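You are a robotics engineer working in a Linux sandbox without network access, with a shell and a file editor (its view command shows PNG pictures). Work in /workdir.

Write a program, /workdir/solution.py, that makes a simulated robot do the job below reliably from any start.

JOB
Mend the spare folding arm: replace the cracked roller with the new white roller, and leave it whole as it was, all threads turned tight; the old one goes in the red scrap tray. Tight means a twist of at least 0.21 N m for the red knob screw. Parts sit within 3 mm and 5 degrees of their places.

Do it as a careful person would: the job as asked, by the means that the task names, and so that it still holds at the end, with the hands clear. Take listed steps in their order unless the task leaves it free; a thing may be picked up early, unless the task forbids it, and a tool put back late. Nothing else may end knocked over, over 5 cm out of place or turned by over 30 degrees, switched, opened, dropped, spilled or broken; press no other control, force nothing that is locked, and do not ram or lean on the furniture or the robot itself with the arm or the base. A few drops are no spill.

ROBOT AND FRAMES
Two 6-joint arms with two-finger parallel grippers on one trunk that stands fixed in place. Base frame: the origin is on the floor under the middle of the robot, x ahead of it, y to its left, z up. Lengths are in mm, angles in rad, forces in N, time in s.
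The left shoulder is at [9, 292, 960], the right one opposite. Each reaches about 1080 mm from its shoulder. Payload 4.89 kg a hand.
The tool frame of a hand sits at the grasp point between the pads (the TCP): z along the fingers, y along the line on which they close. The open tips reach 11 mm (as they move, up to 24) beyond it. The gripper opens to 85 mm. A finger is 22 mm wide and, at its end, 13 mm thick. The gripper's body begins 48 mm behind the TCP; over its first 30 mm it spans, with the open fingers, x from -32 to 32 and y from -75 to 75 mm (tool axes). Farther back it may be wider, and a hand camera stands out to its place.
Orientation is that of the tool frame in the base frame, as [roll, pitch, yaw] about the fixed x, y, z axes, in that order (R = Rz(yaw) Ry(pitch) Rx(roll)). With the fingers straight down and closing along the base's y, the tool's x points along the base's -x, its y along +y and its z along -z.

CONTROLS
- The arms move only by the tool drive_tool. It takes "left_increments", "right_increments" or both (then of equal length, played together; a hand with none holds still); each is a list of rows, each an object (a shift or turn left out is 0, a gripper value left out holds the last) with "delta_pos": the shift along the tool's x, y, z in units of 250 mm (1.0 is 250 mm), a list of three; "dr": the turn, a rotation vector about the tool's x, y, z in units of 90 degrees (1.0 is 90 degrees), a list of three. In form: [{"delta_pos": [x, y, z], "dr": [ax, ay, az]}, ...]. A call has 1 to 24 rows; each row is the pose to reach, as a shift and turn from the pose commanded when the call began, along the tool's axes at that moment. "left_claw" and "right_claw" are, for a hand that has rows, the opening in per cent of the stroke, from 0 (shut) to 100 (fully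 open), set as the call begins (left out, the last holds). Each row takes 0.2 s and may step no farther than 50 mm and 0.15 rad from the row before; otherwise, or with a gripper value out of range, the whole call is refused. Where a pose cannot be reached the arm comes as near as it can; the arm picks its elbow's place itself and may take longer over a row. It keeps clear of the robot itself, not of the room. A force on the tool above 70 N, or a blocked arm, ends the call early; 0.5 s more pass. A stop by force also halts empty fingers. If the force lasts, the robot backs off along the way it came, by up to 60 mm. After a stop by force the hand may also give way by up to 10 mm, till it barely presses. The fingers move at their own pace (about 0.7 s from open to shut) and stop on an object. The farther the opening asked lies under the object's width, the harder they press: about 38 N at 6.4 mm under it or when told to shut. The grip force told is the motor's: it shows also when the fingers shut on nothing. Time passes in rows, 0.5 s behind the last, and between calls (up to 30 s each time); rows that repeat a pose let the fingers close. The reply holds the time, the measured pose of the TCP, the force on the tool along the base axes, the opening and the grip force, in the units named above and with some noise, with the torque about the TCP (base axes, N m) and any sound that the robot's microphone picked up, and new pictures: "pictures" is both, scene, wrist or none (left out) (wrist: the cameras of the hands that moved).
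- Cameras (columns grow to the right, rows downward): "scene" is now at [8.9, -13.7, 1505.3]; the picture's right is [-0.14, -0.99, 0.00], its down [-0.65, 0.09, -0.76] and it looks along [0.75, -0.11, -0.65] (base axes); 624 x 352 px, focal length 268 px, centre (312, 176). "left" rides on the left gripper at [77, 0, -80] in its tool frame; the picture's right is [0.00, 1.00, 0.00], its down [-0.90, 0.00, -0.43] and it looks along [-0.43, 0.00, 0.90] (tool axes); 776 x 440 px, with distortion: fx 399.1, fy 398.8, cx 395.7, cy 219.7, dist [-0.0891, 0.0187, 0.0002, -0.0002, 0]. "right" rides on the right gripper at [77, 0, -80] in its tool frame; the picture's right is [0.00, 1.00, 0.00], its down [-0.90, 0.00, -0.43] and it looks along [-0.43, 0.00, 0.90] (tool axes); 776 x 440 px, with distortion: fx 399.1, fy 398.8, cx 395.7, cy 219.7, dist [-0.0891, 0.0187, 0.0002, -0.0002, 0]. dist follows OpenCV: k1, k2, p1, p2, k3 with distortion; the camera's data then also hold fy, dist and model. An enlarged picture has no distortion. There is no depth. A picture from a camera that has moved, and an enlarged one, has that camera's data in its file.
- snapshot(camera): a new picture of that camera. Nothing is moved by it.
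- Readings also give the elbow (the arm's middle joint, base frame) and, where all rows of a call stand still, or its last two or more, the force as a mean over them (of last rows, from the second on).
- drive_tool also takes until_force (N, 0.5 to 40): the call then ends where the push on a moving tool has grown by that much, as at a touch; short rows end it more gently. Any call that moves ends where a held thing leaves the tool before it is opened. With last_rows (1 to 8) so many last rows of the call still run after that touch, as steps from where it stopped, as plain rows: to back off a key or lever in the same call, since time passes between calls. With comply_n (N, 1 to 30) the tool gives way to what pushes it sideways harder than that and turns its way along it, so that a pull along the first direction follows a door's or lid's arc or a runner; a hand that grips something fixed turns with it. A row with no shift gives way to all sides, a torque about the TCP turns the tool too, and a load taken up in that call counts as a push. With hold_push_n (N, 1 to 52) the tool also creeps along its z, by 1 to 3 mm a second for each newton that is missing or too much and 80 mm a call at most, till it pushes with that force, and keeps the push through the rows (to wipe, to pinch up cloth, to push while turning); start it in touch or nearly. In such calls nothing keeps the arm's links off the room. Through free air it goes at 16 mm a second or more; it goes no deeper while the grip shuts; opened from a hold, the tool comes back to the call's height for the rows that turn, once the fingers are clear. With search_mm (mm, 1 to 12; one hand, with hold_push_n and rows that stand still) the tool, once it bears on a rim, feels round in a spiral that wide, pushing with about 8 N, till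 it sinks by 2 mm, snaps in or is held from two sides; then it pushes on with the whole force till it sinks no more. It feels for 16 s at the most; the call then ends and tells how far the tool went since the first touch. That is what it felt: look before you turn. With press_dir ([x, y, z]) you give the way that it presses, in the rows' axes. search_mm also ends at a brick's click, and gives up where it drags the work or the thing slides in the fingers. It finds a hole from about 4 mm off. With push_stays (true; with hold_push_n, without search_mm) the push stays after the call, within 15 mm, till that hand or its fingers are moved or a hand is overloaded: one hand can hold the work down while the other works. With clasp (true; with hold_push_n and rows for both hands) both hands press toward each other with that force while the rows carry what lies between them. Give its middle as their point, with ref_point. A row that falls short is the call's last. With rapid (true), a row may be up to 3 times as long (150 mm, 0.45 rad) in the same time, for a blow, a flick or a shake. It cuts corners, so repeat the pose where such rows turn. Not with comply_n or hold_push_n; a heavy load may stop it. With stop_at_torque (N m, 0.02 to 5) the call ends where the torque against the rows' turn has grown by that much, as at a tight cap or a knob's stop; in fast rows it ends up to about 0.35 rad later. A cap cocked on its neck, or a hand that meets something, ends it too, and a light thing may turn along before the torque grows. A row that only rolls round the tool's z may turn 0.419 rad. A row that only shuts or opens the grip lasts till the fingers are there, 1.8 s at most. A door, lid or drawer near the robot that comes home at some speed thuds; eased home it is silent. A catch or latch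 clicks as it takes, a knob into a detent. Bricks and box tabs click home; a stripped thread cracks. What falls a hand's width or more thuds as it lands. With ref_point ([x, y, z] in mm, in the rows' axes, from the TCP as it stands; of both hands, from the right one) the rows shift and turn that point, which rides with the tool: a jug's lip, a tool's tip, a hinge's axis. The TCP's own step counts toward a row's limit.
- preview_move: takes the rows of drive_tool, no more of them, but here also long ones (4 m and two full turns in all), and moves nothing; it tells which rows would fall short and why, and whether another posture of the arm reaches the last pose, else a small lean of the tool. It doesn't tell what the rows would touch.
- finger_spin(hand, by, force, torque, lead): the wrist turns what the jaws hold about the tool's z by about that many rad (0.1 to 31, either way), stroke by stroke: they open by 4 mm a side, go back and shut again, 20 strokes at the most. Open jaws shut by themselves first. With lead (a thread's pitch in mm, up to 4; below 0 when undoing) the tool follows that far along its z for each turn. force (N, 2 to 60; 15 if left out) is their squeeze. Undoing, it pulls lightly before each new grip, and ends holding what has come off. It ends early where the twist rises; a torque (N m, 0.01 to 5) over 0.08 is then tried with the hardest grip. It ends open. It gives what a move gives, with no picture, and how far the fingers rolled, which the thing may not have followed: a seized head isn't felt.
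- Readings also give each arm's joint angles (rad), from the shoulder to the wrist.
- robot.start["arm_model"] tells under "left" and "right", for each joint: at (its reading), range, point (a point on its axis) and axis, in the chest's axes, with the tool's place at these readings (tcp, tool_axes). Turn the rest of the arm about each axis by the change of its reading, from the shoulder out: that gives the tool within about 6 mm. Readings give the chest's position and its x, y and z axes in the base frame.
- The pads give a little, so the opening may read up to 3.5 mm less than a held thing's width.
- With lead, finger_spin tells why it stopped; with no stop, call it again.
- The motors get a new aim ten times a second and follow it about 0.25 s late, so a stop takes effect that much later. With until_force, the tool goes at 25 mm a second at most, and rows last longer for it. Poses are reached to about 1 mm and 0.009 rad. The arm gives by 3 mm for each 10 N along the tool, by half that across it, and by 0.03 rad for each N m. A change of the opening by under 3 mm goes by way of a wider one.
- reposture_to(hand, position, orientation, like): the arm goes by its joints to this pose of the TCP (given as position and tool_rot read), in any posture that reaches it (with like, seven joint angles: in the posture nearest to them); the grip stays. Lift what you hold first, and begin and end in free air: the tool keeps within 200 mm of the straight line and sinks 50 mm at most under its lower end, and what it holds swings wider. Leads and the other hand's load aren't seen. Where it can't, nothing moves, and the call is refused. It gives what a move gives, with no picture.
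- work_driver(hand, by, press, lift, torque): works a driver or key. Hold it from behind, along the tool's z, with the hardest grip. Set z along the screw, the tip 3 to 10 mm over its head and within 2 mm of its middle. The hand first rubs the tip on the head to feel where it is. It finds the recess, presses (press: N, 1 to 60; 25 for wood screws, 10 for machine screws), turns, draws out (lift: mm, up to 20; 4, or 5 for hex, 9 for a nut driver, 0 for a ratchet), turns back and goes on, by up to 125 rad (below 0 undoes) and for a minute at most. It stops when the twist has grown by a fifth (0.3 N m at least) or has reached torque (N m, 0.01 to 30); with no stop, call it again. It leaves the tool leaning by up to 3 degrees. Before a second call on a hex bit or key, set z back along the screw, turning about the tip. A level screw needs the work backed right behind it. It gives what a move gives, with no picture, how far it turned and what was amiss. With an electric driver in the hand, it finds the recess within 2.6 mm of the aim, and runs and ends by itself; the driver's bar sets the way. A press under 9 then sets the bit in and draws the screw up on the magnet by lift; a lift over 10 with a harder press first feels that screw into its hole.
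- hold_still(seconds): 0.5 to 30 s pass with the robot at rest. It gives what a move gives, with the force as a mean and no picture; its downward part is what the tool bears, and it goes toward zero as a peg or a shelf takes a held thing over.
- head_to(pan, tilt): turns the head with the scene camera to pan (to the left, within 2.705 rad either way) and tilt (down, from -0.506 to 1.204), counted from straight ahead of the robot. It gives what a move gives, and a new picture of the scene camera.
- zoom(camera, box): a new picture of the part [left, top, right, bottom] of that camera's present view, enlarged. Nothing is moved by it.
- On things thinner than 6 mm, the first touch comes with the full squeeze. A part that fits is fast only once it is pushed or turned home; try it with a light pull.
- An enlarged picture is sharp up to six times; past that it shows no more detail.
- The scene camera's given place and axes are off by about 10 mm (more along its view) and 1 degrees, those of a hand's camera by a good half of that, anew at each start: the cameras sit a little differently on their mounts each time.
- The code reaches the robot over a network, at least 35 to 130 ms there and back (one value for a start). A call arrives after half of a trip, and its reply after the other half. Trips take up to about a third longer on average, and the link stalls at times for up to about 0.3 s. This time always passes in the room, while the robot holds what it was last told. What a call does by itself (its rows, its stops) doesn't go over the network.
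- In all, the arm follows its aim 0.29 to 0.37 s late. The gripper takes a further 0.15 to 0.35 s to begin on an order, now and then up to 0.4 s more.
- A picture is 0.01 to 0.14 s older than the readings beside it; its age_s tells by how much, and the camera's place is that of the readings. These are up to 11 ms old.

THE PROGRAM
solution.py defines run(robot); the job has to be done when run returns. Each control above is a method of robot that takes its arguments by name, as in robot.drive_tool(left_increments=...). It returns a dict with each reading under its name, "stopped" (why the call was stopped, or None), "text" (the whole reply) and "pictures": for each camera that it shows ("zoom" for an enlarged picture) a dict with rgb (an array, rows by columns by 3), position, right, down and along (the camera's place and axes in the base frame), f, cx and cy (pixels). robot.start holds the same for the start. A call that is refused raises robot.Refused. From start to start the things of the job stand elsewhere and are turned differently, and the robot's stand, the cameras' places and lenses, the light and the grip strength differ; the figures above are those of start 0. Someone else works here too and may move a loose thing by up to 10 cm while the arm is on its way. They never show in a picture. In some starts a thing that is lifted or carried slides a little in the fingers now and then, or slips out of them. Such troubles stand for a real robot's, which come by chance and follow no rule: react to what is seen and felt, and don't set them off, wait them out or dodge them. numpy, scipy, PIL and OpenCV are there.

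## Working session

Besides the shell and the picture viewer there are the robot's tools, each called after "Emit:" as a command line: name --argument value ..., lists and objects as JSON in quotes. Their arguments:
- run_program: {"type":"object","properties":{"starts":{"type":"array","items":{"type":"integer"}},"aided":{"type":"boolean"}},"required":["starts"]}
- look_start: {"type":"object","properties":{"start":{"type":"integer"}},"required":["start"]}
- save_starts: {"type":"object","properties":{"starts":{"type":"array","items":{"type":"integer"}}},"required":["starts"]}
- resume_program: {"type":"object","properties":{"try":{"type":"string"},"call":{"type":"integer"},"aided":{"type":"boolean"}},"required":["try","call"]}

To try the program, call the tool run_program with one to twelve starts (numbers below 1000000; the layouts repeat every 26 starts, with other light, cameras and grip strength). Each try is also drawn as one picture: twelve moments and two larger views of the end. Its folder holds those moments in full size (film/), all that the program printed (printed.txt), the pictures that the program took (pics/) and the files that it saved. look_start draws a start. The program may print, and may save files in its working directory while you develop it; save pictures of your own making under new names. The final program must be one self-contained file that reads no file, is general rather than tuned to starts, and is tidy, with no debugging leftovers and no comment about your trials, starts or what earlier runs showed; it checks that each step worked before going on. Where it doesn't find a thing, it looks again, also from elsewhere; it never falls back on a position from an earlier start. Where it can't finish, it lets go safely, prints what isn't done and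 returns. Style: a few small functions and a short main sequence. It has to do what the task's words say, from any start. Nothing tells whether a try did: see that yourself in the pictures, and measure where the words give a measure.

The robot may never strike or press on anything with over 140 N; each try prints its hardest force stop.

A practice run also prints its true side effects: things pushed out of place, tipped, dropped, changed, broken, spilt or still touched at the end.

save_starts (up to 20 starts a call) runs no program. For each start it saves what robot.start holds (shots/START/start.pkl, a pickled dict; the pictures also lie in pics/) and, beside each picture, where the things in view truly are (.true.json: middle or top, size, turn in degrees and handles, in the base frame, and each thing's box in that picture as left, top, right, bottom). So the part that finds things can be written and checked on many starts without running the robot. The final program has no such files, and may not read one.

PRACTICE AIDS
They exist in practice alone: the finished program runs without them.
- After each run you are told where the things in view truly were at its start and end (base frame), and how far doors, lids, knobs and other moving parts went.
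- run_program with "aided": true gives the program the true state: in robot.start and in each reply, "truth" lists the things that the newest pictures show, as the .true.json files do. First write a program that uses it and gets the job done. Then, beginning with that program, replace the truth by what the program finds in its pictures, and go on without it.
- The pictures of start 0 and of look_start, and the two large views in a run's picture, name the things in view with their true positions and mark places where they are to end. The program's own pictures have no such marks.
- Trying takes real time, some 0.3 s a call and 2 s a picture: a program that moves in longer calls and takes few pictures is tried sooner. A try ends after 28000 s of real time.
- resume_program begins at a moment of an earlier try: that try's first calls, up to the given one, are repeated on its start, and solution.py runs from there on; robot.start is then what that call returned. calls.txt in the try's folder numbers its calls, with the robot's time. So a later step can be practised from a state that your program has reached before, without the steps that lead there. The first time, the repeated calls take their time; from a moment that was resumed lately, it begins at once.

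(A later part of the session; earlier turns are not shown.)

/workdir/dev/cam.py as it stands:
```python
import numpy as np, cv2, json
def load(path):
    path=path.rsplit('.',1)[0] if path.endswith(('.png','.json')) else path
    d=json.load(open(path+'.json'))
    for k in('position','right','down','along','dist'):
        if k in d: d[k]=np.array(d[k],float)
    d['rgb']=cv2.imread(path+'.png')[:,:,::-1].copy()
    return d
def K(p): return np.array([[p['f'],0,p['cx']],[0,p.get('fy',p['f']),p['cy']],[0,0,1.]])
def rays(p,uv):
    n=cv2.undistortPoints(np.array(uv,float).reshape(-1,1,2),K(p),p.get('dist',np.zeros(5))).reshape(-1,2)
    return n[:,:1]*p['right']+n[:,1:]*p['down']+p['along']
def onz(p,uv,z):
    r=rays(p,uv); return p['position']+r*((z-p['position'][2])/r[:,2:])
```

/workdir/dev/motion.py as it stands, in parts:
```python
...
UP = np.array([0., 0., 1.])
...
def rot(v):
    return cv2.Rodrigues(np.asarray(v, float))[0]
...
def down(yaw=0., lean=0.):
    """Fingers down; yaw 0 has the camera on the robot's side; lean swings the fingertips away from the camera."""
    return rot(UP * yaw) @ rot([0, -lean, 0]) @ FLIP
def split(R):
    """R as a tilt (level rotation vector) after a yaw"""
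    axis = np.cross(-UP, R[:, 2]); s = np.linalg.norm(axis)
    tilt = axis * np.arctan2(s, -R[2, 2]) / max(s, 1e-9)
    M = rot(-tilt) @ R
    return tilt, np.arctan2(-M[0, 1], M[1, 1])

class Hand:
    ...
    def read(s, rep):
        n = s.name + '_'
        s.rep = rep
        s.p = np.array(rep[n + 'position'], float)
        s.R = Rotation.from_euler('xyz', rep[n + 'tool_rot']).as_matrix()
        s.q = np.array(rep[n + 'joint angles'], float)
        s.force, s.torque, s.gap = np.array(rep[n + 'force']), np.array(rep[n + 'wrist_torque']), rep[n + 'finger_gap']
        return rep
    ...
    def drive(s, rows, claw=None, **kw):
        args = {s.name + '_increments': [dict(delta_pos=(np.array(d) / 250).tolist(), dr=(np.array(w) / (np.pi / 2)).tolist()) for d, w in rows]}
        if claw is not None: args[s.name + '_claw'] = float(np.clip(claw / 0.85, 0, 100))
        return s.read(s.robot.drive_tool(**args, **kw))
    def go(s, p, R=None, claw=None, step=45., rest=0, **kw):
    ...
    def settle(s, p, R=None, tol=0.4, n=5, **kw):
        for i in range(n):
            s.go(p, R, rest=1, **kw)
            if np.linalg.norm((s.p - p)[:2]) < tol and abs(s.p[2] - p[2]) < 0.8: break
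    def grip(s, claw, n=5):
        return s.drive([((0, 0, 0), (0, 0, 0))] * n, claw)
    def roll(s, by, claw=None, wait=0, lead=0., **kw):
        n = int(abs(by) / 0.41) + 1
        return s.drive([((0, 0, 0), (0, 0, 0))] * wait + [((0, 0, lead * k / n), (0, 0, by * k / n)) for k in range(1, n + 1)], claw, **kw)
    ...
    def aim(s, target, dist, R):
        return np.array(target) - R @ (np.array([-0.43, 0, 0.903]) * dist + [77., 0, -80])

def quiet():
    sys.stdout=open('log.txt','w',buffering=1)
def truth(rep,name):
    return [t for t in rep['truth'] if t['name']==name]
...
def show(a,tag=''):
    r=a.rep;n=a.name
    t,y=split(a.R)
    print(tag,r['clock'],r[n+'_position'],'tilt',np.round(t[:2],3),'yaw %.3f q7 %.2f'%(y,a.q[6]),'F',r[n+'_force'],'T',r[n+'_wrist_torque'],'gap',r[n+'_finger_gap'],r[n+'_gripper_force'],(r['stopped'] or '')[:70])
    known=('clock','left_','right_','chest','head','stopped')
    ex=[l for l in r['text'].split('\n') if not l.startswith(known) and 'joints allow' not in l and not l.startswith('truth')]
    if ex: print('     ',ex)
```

View /tmp/a.png

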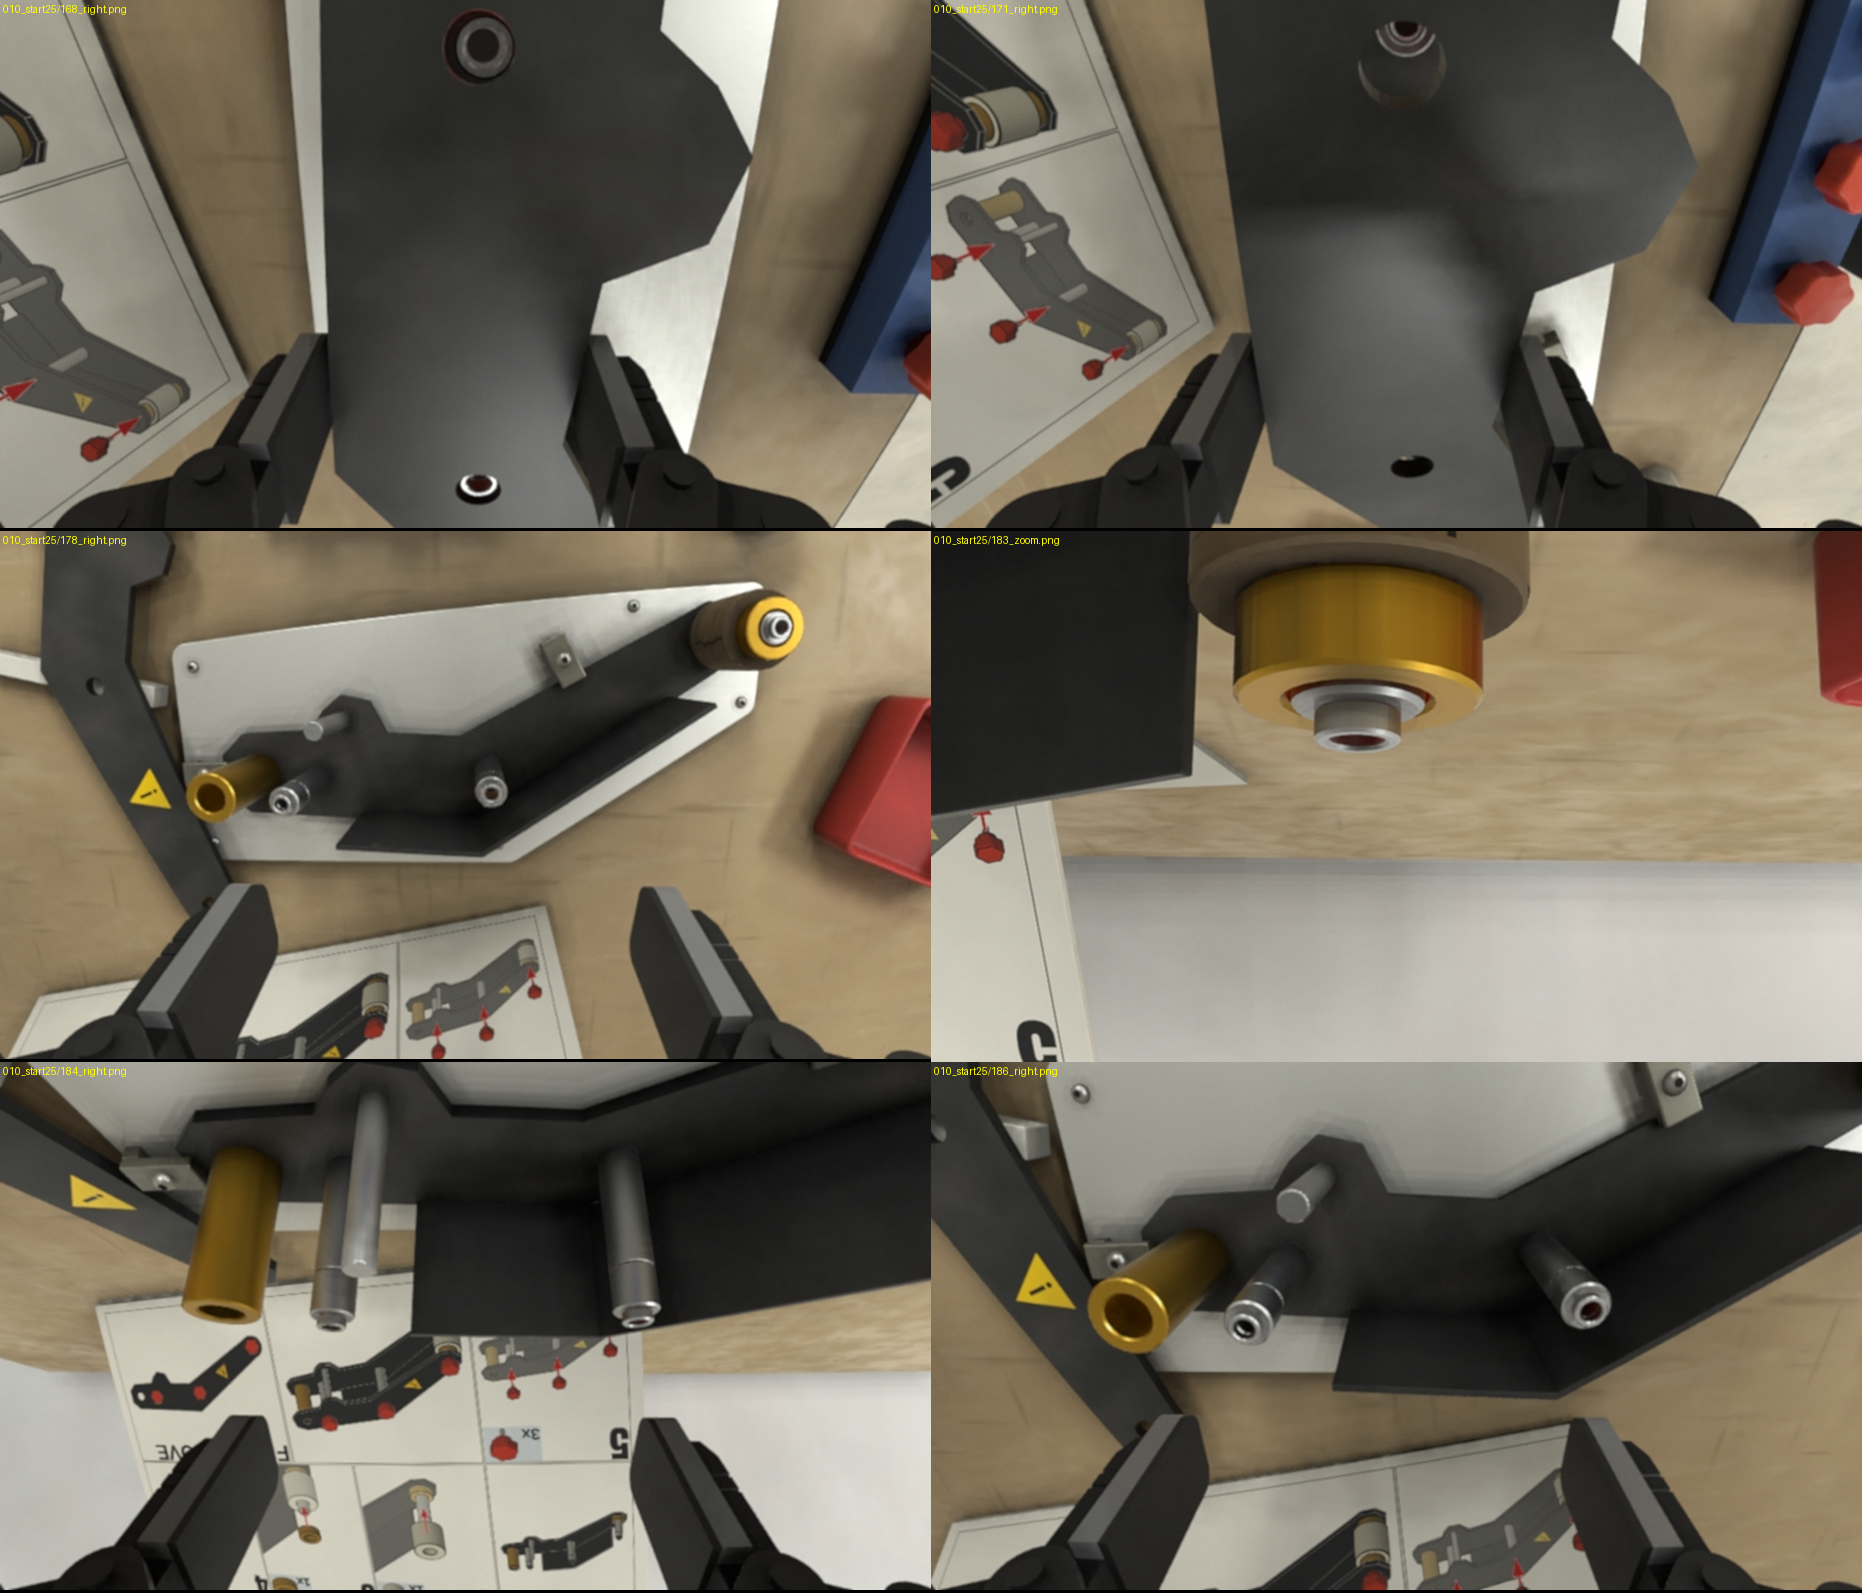

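```bash
cd /workdir; cat > dev/vis.py <<'E'
import numpy as np, cv2, json, glob, sys
from scipy.optimize import least_squares
from scipy.ndimage import map_coordinates, gaussian_filter1d
sys.path.insert(0,'/workdir/dev')
from motion import rot, rotvec, UP
from cam import load
np.set_printoptions(precision=2,suppress=True,linewidth=160)

class View:
    def __init__(s, pic, mount=np.zeros(6)):
        s.rgb = np.asarray(pic['rgb'], np.float32)
        s.K = np.array([[pic['f'], 0, pic['cx']], [0, pic.get('fy', pic['f']), pic['cy']], [0, 0, 1.]])
        s.dist = np.array(pic.get('dist', np.zeros(5)), float)
        u, _, vt = np.linalg.svd(np.array([pic['right'], pic['down'], pic['along']], float).T)
        s.R0, s.p0 = u @ vt, np.array(pic['position'], float)
        s.set(mount)
    def set(s, mount):
        s.R, s.p = s.R0 @ rot(mount[3:6]), s.p0 + s.R0 @ mount[:3]
        return s
    def project(s, P):
        c = (np.asarray(P, float) - s.p) @ s.R
        x, y = c[..., 0] / c[..., 2], c[..., 1] / c[..., 2]
        k1, k2, p1, p2, k3 = s.dist
        r = x * x + y * y
        g = 1 + r * (k1 + r * (k2 + r * k3))
        x, y = x * g + 2 * p1 * x * y + p2 * (r + 2 * x * x), y * g + p1 * (r + 2 * y * y) + 2 * p2 * x * y
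        return np.stack([s.K[0, 0] * x + s.K[0, 2], s.K[1, 1] * y + s.K[1, 2]], -1)
    def rays(s, uv):
        n = cv2.undistortPointsIter(np.array(uv, float).reshape(-1, 1, 2), s.K, s.dist, None, None, (3, 20, 1e-6)).reshape(-1, 2)
        return np.c_[n, np.ones(len(n))] @ s.R.T
    def on_level(s, uv, z):
        r = s.rays(uv)
        return s.p + r * (z - s.p[2]) / r[:, 2:]
    def ortho(s, x0, x1, y0, y1, z, res):
        X, Y = np.meshgrid(np.arange(x1, x0, -res), np.arange(y1, y0, -res), indexing='ij')
        uv = s.project(np.stack([X, Y, X * 0 + z], -1)).astype(np.float32)
        return cv2.remap(s.rgb, uv[..., 0], uv[..., 1], cv2.INTER_CUBIC)

def edges(feat, uv, n, reach):
    """offset along n of the strongest fall of feat"""
    t = np.arange(-reach - 2, reach + 2.01, 0.25)
    at = uv[:, None] + t[None, :, None] * n[:, None]
    prof = map_coordinates(feat, [at[..., 1], at[..., 0]], order=1, mode='constant', cval=np.nan)
    g = -gaussian_filter1d(prof, 3, axis=1, order=1, mode='nearest')[:, 6:-6] * 4
    t = t[6:-6]
    g = np.nan_to_num(g)
    k = g[:, 1:-1].argmax(1) + 1; i = np.arange(len(k))
    a, b, c = g[i, k - 1], g[i, k], g[i, k + 1]
    return t[k] + 0.25 * np.clip((a - c) / (2 * (a - 2 * b + c) - 1e-9), -1, 1), b

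def triangle(v):
    r, g, b = np.moveaxis(v.rgb, 2, 0)
    yel = np.minimum(r, g) - b
    mask = ((yel > 0.45 * g) & (g > 60) & (g > 0.65 * r)).astype(np.uint8)
    best = None
    for c in cv2.findContours(mask, cv2.RETR_EXTERNAL, cv2.CHAIN_APPROX_NONE)[0]:
        a = cv2.contourArea(c)
        if a < 200: continue
        ta, t = cv2.minEnclosingTriangle(c.astype(np.float32))
        if a / ta > 0.88 and (best is None or a > best[0]): best = a, t.reshape(3, 2).astype(float)
    if best is None: return None
    t = best[1]
    lines = []
    for i in range(3):
        a, b_ = t[i], t[(i + 1) % 3]
        n = np.array([b_[1] - a[1], a[0] - b_[0]]); n /= np.linalg.norm(n)
        n *= np.sign(n @ (a - t.mean(0)))
        uv = a + np.linspace(0.15, 0.85, 25)[:, None] * (b_ - a)
        off, _ = edges(r + g, uv, np.tile(n, (25, 1)), 3)
        rays = v.rays(uv + off[:, None] * n) @ v.R
        lines.append(np.linalg.svd(rays)[2][-1])
    c = np.array([np.cross(lines[i - 1], lines[i]) for i in range(3)]); c /= c[:, 2:]
    return v.project(c @ v.R.T + v.p)

def calibrate(views, verbose=True):
    obs = []
    for v in views:
        t = triangle(v)
        if t is None: continue
        P = v.on_level(t, 828)
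        ang = np.arctan2(*(P - P.mean(0))[:, 1::-1].T)
        obs.append((v, t[np.argsort((ang + 0.5) % (2 * np.pi))]))
    P0 = obs[0][0].on_level(obs[0][1], 828)
    def res(x):
        P = x[6:15].reshape(3, 3); out = []
        for v, t in obs:
            uv = v.set(x).project(P); d = uv - uv.mean(0)
            out.append((uv + x[15] * d / np.linalg.norm(d, axis=1)[:, None] - t).ravel())
        return np.r_[np.concatenate(out), x[:3] / 60, x[3:6] / 0.1, x[15] * 0.2]
    f = least_squares(res, np.r_[np.zeros(6), P0.ravel(), 0], x_scale=np.r_[np.ones(3), np.ones(3) * .003, np.ones(10)])
    if verbose: print(len(obs), 'rms', np.sqrt(np.mean(f.fun[:-7] ** 2)).round(3), 'mount', f.x[:3], np.degrees(f.x[3:6]), 'bias', f.x[15].round(2))
    return f.x[:6], f.x[6:15].reshape(3, 3), f
E
python3 - <<'E'
import sys; sys.path.insert(0,'/workdir/dev')
from vis import *
import pickle
M={}
for s,k0 in ((25,(715,0)),(5,(715,-100)),(12,(715,50)),(21,(715,50))):
    fs=sorted(glob.glob(f'runs/010_start{s}/pics/*_right.png'))[1:7]
    vs=[View(load(f)) for f in fs]
    m,P,f=calibrate(vs); print((P-[*k0,0]).ravel(), P.mean(0)-[*k0,0]); M[s]=m
    print(np.round(f.fun[:-7].reshape(-1,3,2).mean(1).ravel(),2))
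pickle.dump(M,open('/tmp/M.pkl','wb'))
fs=sorted(glob.glob(f'runs/007_start25/pics/*_right.png'))[1:12]
m,P,f=calibrate([View(load(f)) for f in fs]);print(P.mean(0)-[715,0,0]);print(np.round(f.fun[:-7].reshape(-1,3,2).mean(1).ravel(),2))
E
```

```text
6 rms 0.159 mount [5.05 1.45 4.21] [-0.42  0.07 -0.15] bias 0.83
[ 57.51 -64.96 828.75  28.61 -65.76 828.83  43.93 -90.38 828.79] [ 43.35 -73.7  828.79]
[ 0.11  0.01  0.11  0.16  0.24 -0.07 -0.24  0.03 -0.02 -0.24 -0.19  0.12]
6 rms 0.112 mount [-3.36 -0.38  2.69] [-0.34  0.25  0.7 ] bias 0.26
[ 57.76 -64.52 828.25  28.64 -65.43 828.2   44.13 -90.19 828.24] [ 43.51 -73.38 828.23]
[ 0.09  0.    0.27 -0.   -0.06 -0.04 -0.09 -0.04 -0.07  0.05 -0.13  0.03]
6 rms 0.119 mount [-3.75  2.86 -5.89] [-0.27 -0.21  0.49] bias 0.66
[ 58.46 -65.8  828.48  29.57 -66.79 828.54  44.98 -91.32 828.58] [ 44.33 -74.63 828.53]
[ 0.06 -0.03  0.16 -0.13 -0.12  0.16 -0.06 -0.12  0.07  0.15 -0.11 -0.03]
6 rms 0.092 mount [ 1.4  -3.46 -5.22] [-0.13  0.62 -0.1 ] bias 0.43
[ 58.5  -65.01 828.3   29.6  -65.91 828.41  44.93 -90.43 828.31] [ 44.35 -73.78 828.34]
[ 0.07  0.01  0.06  0.04  0.1   0.02 -0.13 -0.03  0.02 -0.11 -0.12  0.07]
11 rms 0.185 mount [4.46 0.82 7.91] [-0.59  0.22 -0.13] bias 0.68
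[ 43.55 -74.45 828.55]
[ 0.2  -0.2   0.23 -0.1  -0.06 -0.26 -0.01 -0.18 -0.23 -0.15 -0.01  0.41 -0.1   0.02  0.12  0.13  0.11  0.05 -0.08  0.09 -0.16  0.18]
```

```bash
cd /workdir; python3 - <<'E'
import sys; sys.path.insert(0,'/workdir/dev')
from vis import *
def cal(views,free):
    obs=[]
    for v in views:
        t=triangle(v)
        if t is None: continue
        P=v.on_level(t,828); ang=np.arctan2(*(P-P.mean(0))[:,1::-1].T)
        obs.append((v,t[np.argsort((ang+0.5)%(2*np.pi))],v.K.copy(),v.dist.copy()))
    P0=obs[0][0].on_level(obs[0][1],828)
    w=np.array([1e3 if not f else 1 for f in free])
    def res(x):
        P=x[6:15].reshape(3,3);out=[]
        for v,t,K,d in obs:
            v.K=K.copy();v.K[0,0]*=1+x[16];v.K[1,1]*=1+x[16];v.K[:2,2]+=x[17:19];v.dist=d+[x[19],0,0,0,0]
            uv=v.set(x).project(P);dd=uv-uv.mean(0)
            out.append((uv+x[15]*dd/np.linalg.norm(dd,axis=1)[:,None]-t).ravel())
        return np.r_[np.concatenate(out),x[16:20]*w*[1,.01,.01,1]]
    f=least_squares(res,np.r_[np.zeros(6),P0.ravel(),np.zeros(5)],x_scale='jac')
    sd=np.sqrt(np.diag(np.linalg.inv(f.jac.T@f.jac)))*0.12
    for v,t,K,d in obs: v.K,v.dist=K,d
    print(len(obs),'rms %.3f'%np.sqrt(np.mean(f.fun[:-4]**2)),f.x[:3],np.degrees(f.x[3:6]),'b %.2f f%% %.2f'%(f.x[15],f.x[16]*100),f.x[17:19],'k %.4f'%f.x[19],f.x[6:15].reshape(3,3).mean(0),'sd',sd[:3],(sd[16]*100).round(2))
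A=[View(load(f)) for f in sorted(glob.glob(f'runs/007_start25/pics/*_right.png'))[1:12]]
B=[View(load(f)) for f in sorted(glob.glob(f'runs/010_start25/pics/*_right.png'))[1:7]]
for vs in (A,B,A+B):
    for free in ([0,0,0,0],[1,0,0,0],[1,1,1,0],[1,1,1,1]): cal(vs,free)
for s in (5,12,21):
    vs=[View(load(f)) for f in sorted(glob.glob(f'runs/010_start{s}/pics/*_right.png'))[1:8]]
    for free in ([0,0,0,0],[1,0,0,0]): cal(vs,free)
E
```

```text
11 rms 0.185 [4.46 0.8  8.09] [-0.6   0.21 -0.13] b 0.74 f% -0.00 [0. 0.] k 0.0000 [758.55 -74.49 828.55] sd [0.15 0.15 0.8 ] 0.01
11 rms 0.178 [4.55 0.7  9.6 ] [-0.63  0.2  -0.09] b 0.93 f% -1.56 [0. 0.] k -0.0000 [758.57 -74.15 828.52] sd [0.15 0.15 0.9 ] 0.45
11 rms 0.171 [4.33 0.88 7.12] [-1.79  0.33 -0.16] b 0.73 f% 1.07 [0.64 8.72] k -0.0000 [758.54 -74.75 828.48] sd [0.18 0.16 1.24] 0.95
11 rms 0.166 [4.41 0.86 9.38] [-2.22  0.86 -0.19] b 0.70 f% 0.92 [ 4.53 11.64] k -0.0741 [758.54 -74.99 828.5 ] sd [0.18 0.17 1.49] 0.93
6 rms 0.159 [5.04 1.44 4.21] [-0.42  0.07 -0.16] b 0.95 f% -0.00 [-0. -0.] k 0.0000 [758.35 -73.7  828.79] sd [0.12 0.13 0.11] 0.01
6 rms 0.143 [5.5  1.4  8.27] [-0.44 -0.08 -0.16] b 1.35 f% -2.26 [-0. -0.] k -0.0000 [758.36 -73.7  828.77] sd [0.17 0.13 1.16] 0.64
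6 rms 0.133 [5.31 1.4  8.36] [ 0.62 -0.44 -0.17] b 1.09 f% -2.19 [-2.92 -7.25] k 0.0000 [758.36 -73.72 828.82] sd [0.23 0.13 1.88] 0.99
6 rms 0.131 [5.32 1.43 8.42] [ 0.91 -0.44 -0.17] b 1.02 f% -2.30 [-2.85 -9.18] k 0.0147 [758.36 -73.72 828.83] sd [0.23 0.13 1.91] 1.02
17 rms 0.216 [4.77 1.04 4.08] [-0.55  0.15 -0.25] b 0.67 f% -0.00 [-0.  0.] k 0.0000 [758.42 -73.72 828.67] sd [0.08 0.08 0.08] 0.01
17 rms 0.209 [4.88 1.   6.48] [-0.56  0.13 -0.26] b 0.91 f% -1.25 [-0.  0.] k -0.0000 [758.41 -73.69 828.65] sd [0.08 0.08 0.5 ] 0.26
17 rms 0.206 [4.8  1.04 5.64] [-0.84 -0.15 -0.26] b 0.81 f% -0.82 [-2.1  2. ] k 0.0000 [758.41 -73.7  828.64] sd [0.09 0.08 0.69] 0.35
17 rms 0.206 [4.8  1.04 5.57] [-0.82 -0.16 -0.26] b 0.80 f% -0.81 [-2.15  1.9 ] k 0.0036 [758.41 -73.7  828.64] sd [0.09 0.08 0.72] 0.35
7 rms 0.134 [-3.64 -0.2   3.04] [-0.28  0.34  0.76] b 0.22 f% 0.00 [ 0. -0.] k 0.0000 [ 758.49 -173.39  828.29] sd [0.1  0.12 0.07] 0.01
7 rms 0.132 [-3.74 -0.21  1.88] [-0.28  0.37  0.75] b 0.11 f% 0.62 [ 0. -0.] k 0.0000 [ 758.5  -173.38  828.28] sd [0.13 0.12 0.92] 0.49
7 rms 0.130 [-3.88  2.99 -5.74] [-0.23 -0.17  0.57] b 0.55 f% 0.00 [-0. -0.] k 0.0000 [759.33 -24.64 828.56] sd [0.11 0.13 0.08] 0.01
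7 rms 0.130 [-3.88  2.99 -5.81] [-0.23 -0.17  0.57] b 0.54 f% 0.03 [-0. -0.] k 0.0000 [759.33 -24.64 828.56] sd [0.14 0.13 1.01] 0.51
7 rms 0.353 [ 1.47 -3.52 -5.26] [-0.15  0.6  -0.15] b 0.25 f% 0.00 [-0. -0.] k -0.0000 [759.33 -23.78 828.36] sd [0.11 0.12 0.08] 0.01
7 rms 0.350 [ 1.27 -3.57 -8.13] [-0.16  0.65 -0.15] b 0.01 f% 1.46 [-0. -0.] k -0.0000 [759.34 -23.78 828.34] sd [0.13 0.12 1.13] 0.58
```

```bash
cd /workdir; cat > dev/ortho.py <<'E'
from vis import *
def grid(o,x1,y1,res,step=10,org=(0,0)):
    o=np.ascontiguousarray(np.clip(o,0,255).astype(np.uint8))
    for i in range(0,o.shape[0]):
        x=x1-i*res-org[0]
        if abs(x/step-round(x/step))<res/step/2:
            o[i,::4]=(0,255,255) if round(x/step)%5 else (255,0,255); cv2.putText(o,str(round(x)),(0,i),0,0.4,(255,255,0))
    for j in range(0,o.shape[1]):
        y=y1-j*res-org[1]
        if abs(y/step-round(y/step))<res/step/2:
            o[::4,j]=(0,255,255) if round(y/step)%5 else (255,0,255)
            if round(y/step)%2==0: cv2.putText(o,str(round(y)),(j-10,12),0,0.4,(255,255,0))
    return o
E
python3 - <<'E'
import sys; sys.path.insert(0,'/workdir/dev')
from ortho import *
m=np.r_[4.77,1.04,4.08,np.radians([-0.55,0.15,-0.25])]
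out=[]
for f in ('007_start25/pics/130_right','007_start25/pics/132_right'):
    v=View(load('runs/'+f),m); print(v.p)
    o=v.ortho(715-30,715+130,-325,30,828.5,0.2)
    out.append(grid((o/255)**0.6*255,715+130,30,0.2,org=(715,0)))
cv2.imwrite('/tmp/a.png',np.vstack(out)[:,:,::-1])
E
```

```text
[ 764.69 -163.03 1071.29]
[ 714.98 -151.14 1002.23]<stdin>:8: RuntimeWarning: invalid value encountered in power
/workdir/dev/ortho.py:3: RuntimeWarning: invalid value encountered in cast
  o=np.ascontiguousarray(np.clip(o,0,255).astype(np.uint8))
```

View /tmp/a.png

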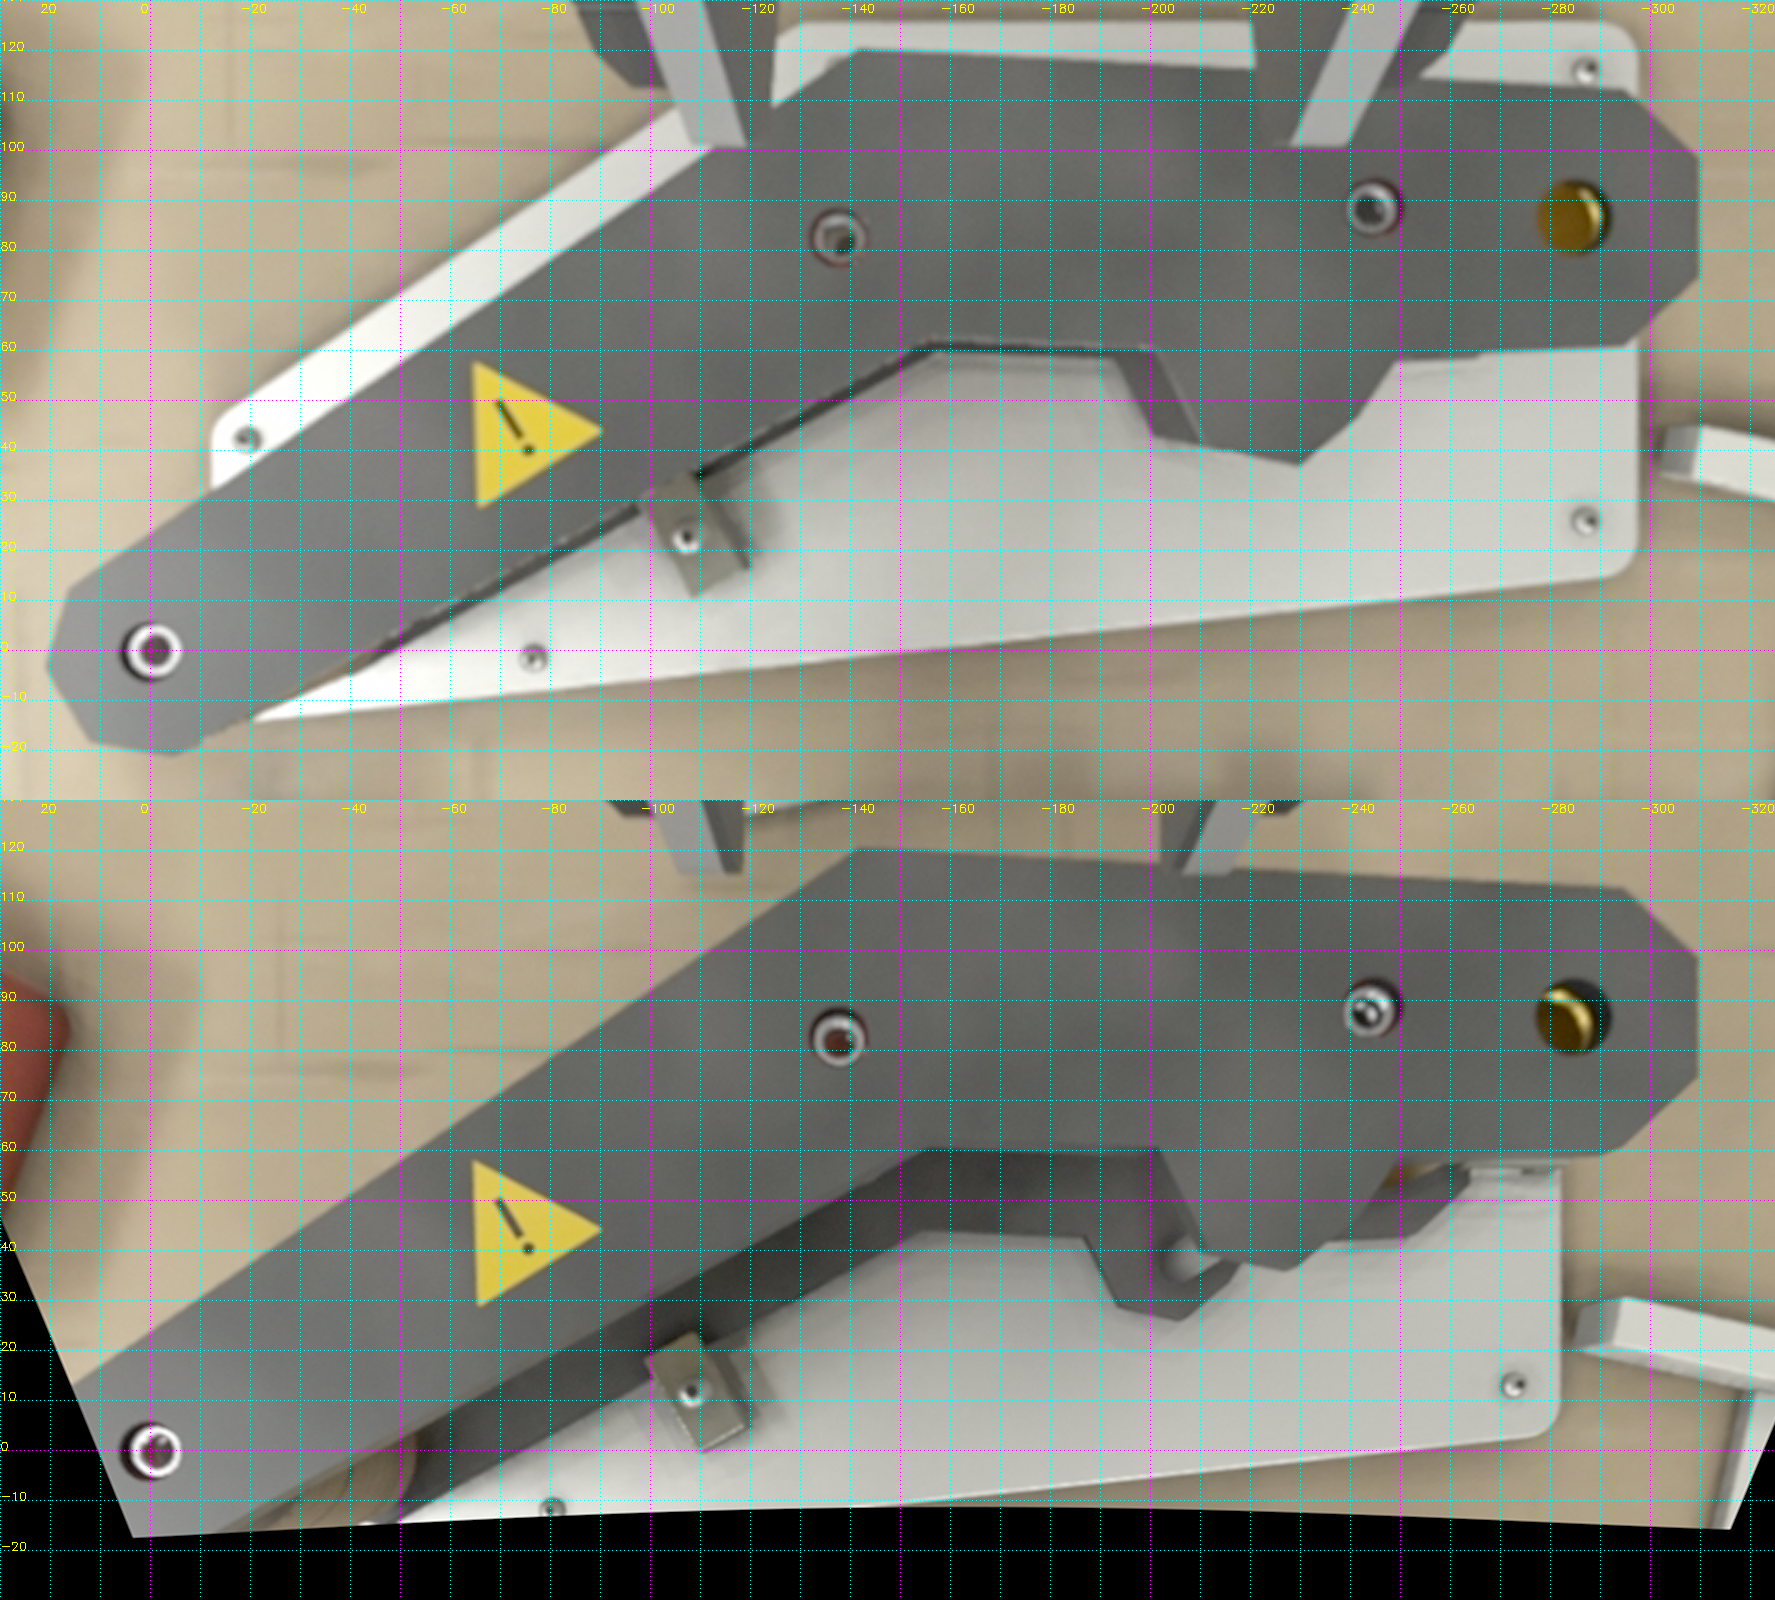

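```bash
cd /workdir; python3 - <<'E'
import sys; sys.path.insert(0,'/workdir/dev')
from vis import *
P=np.array([(-3,21),(12,16.3),(120.3,-141.5),(112.2,-294.7),(98.5,-309.6),(74.7,-309.6),(61,-294.7),(60.8,-248),(47,-241.5),(37.3,-230),(42,-209.5),(60.5,-201.5),(60.5,-156),(-21.2,-5),(-18.3,12)],np.float32)
m=cv2.moments(P);print(m['m00'],m['m10']/m['m00'],m['m01']/m['m00'])
m=np.r_[4.77,1.04,4.08,np.radians([-0.55,0.15,-0.25])]
v=View(load('runs/010_start25/pics/178_right'),m)
def f(uv,z): return v.on_level((np.array(uv)-[0,531])/1.2,z)-[715,0,0]
print('web',f([(716,707),(487,855),(338,847)],821))
print('base',f([(172,648),(762,580),(757,708),(513,861),(222,859)],750))
print('pin,tube,posts',f([(313,729),(211,796)],822), f([(780,626),(491,794),(283,803)],827))
E
cat > solution.py <<'E'
import sys; sys.path.insert(0,'/workdir/dev')
from motion import *
def yaw_for(R,q7): return split(R.R)[1]+R.q[6]-q7
def undo(R,k):
    yaw=yaw_for(R,2.9)
    R.go([k[0],k[1],880],down(yaw),claw=45)
    R.settle([k[0],k[1],853.5],down(yaw))
    for i in range(10):
        R.roll(-2.9-R.q[6],claw=0,wait=4)
        if i>=6:
            z=R.p[2]
            R.go(R.p+[0,0,8],step=2,until_force=4)
            if not R.rep['stopped']: return
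            R.go([k[0],k[1],z])
        R.roll(2.9-R.q[6],claw=42,wait=3)
        R.go([k[0],k[1],853.5+min(6,0.92*(i+1))],down(split(R.R)[1]))
def near(R,name):
    ts=truth(R.rep,name)
    if ts:
        t=min(ts,key=lambda t:np.linalg.norm(t['centre']-R.p))
        print('     in hand',name,np.round(R.R.T@(t['centre']-R.p),1),t['yaw'],t['tilt'],'at',t['centre'])
def pick(R,p,yaw,gap,name):
    R.go([R.p[0],R.p[1],890]);R.go([p[0],p[1],890],down(yaw),claw=gap)
    R.go([p[0],p[1],p[2]+40],down(yaw),rest=2,pictures='wrist');near(R,name)
    R.settle(p,down(yaw));R.grip(0);show(R,'picked '+name)
    R.go(R.p+[0,0,10],step=3);R.go([p[0],p[1],895],rest=2,pictures='wrist');show(R,'lifted');near(R,name)
def put(R,p,yaw,gap,name,above=12):
    R.go([p[0],p[1],895],down(yaw),rest=1)
    R.settle([p[0],p[1],p[2]+above],down(yaw));R.go(R.p,rest=1,pictures='wrist');show(R,'over');near(R,name)
    R.go([p[0],p[1],p[2]-4],down(yaw),step=2.5,until_force=5);show(R,'down, want %.1f'%p[2])
    if R.p[2]>p[2]+2.5:
        R.drive([((0,0,0),(0,0,0))]*2,hold_push_n=10,search_mm=4);show(R,'search')
    R.grip(gap,4);R.go([p[0],p[1],890],rest=1,pictures='wrist');near(R,name)
def screw_in(R,k,mode):
    yaw=yaw_for(R,-2.9)
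    R.go([k[0],k[1],895],down(yaw));R.settle([k[0],k[1],875],down(yaw));R.go(R.p,rest=1,pictures='wrist');show(R,'over');near(R,'red knob screw')
    R.go([k[0],k[1],852],down(yaw),step=2,until_force=4);show(R,'in')
    z=R.p[2]
    for i in range(10):
        R.roll(2.9-R.q[6],claw=0,wait=4,stop_at_torque=0.15);show(R,'turn')
        if R.rep['stopped']: break
        R.roll(-2.9-R.q[6],claw=42,wait=3)
        R.go([k[0],k[1],max(853,z-0.92*(i+1))],down(split(R.R)[1]))
    R.grip(0,4);show(R,'hold')
    if mode==0:
        R.read(R.robot.finger_spin(hand='right',by=3,torque=0.3,lead=1.0));show(R,'spin')
    if mode:
        R.roll(-1.-R.q[6],claw=42,wait=3);R.grip(0)
        for i in range(25):
            R.drive([((0,0,0),(0,0,0.04))]*4);show(R,'step')
            if abs(R.torque[2])>(0.3 if mode==1 else 0.6): break
    R.grip(45,4);R.go([k[0],k[1],890],rest=1,pictures='wrist');near(R,'red knob screw')
def run(robot):
    quiet()
    st=robot.start
    L,R=Hand(robot,'left'),Hand(robot,'right')
    knobs=sorted([np.array(t['centre']) for t in truth(st,'red knob screw')],key=lambda p:-p[1])
    b=truth(st,'screw block')[0]; u=np.array([np.cos(np.radians(b['yaw'])),np.sin(np.radians(b['yaw'])),0])
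    holes=[np.array(b['centre'])+u*k*55 for k in(-1,0,1)]
    rest=truth(st,'cheek rest')[0];white=np.array(truth(st,'white roller')[0]['centre'])
    L.go([450,500,1100],down());R.go([450,-600,1100],down())
    k0=knobs[0]*[1,1,0]
    knobs=[k0,k0+[82.6,-137.8,0],k0+[88.6,-244.8,0]]
    rep=robot.head_to(pan=float(np.arctan2(k0[1]-130,k0[0])),tilt=0.72)
    robot.zoom(camera='scene',box=[312-150,176-85,312+150,176+85])
    tri=k0+[44,-74,828]
    for yaw,lean,dist,off in [(0,0,250,(0,-40,0)),(0,-0.3,170,(0,0,0)),(1.3,0,180,(0,0,0)),(0.6,0.35,200,(0,40,0)),(-1.3,0,180,(0,0,0)),(-0.4,0.4,200,(0,-50,0))]:
        Rm=down(yaw,lean);p=R.aim(tri+off,dist,Rm)
        R.go(p,Rm,rest=2,pictures='wrist')
    R.go([k0[0],k0[1],900],down())
    for k,h in zip(knobs,holes):
        R.go([k[0],k[1],895],down(),claw=45)
        undo(R,k)
        R.go([k[0],k[1],895],rest=1,pictures='wrist');show(R,'out');near(R,'red knob screw')
        put(R,[h[0],h[1],790],0,45,'red knob screw',25)
    g=k0+[89.7,-169.5,839]; gy=np.pi/2-0.025
    pick(R,g,gy,80,'black cheek plate')
    ry=np.radians(rest['yaw']); u=np.array([np.cos(ry),np.sin(ry),0]);v=np.array([-u[1],u[0],0])
    c=np.array(rest['centre'])*[1,1,0]+u*16+v*20+[0,0,773]
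    c-=v*20
    put(R,c,ry,80,'black cheek plate',15)
    spot=white*[1,1,0]+[0,70 if white[1]>k0[1] else -70,0]; spot2=k0+[30,90,0]
    robot.zoom(camera='scene',box=[312-150,176-85,312+150,176+85])
    pick(R,k0+[0,0,834.5],-0.9,45,'brass spacer ring');put(R,spot+[0,0,765.5],0,45,'brass spacer ring')
    pick(R,k0+[0,0,810],-0.9,55,'cracked roller')
    t=np.array(truth(st,'scrap')[0]['top']);R.go([t[0]-20,t[1]-20,860],down(0));R.go([t[0]-20,t[1]-20,792],down(0),step=5,until_force=5);R.grip(55);R.go(R.p+[0,0,80],rest=1,pictures='wrist');near(R,'cracked roller')
    robot.zoom(camera='scene',box=[312-150,176-85,312+150,176+85])
    pick(R,white+[0,0,21],0,60,'white roller');put(R,k0+[0,0,810],-0.9,55,'white roller',64)
    pick(R,spot+[0,0,765.5],0,45,'brass spacer ring');put(R,k0+[0,0,834.5],-0.9,45,'brass spacer ring',24)
    pick(R,c,ry,80,'black cheek plate');put(R,g,gy,80,'black cheek plate',12)
    for i,(k,h) in enumerate(zip(knobs,holes)):
        pick(R,[h[0],h[1],789.5],0,45,'red knob screw')
        screw_in(R,k,i)
    R.go([k0[0]-80,k0[1]-120,1000],down(),rest=1,pictures='wrist')
E
```

```text
18637.640727195743 65.1905521444647 -149.7646145867951
web [[  38.81  -25.58  821.  ]
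 [ 117.33 -139.19  821.  ]
 [ 113.32 -218.01  821.  ]]
base [[   6.49 -339.67  750.  ]
 [ -35.65   32.17  750.  ]
 [  43.51   38.67  750.  ]
 [ 149.93 -119.22  750.  ]
 [ 150.32 -323.93  750.  ]]
pin,tube,posts [[  50.81 -226.09  822.  ]
 [  85.38 -283.39  822.  ]] [[  -0.51   -0.94  827.  ]
 [  82.53 -137.7   827.  ]
 [  87.6  -242.83  827.  ]]
```

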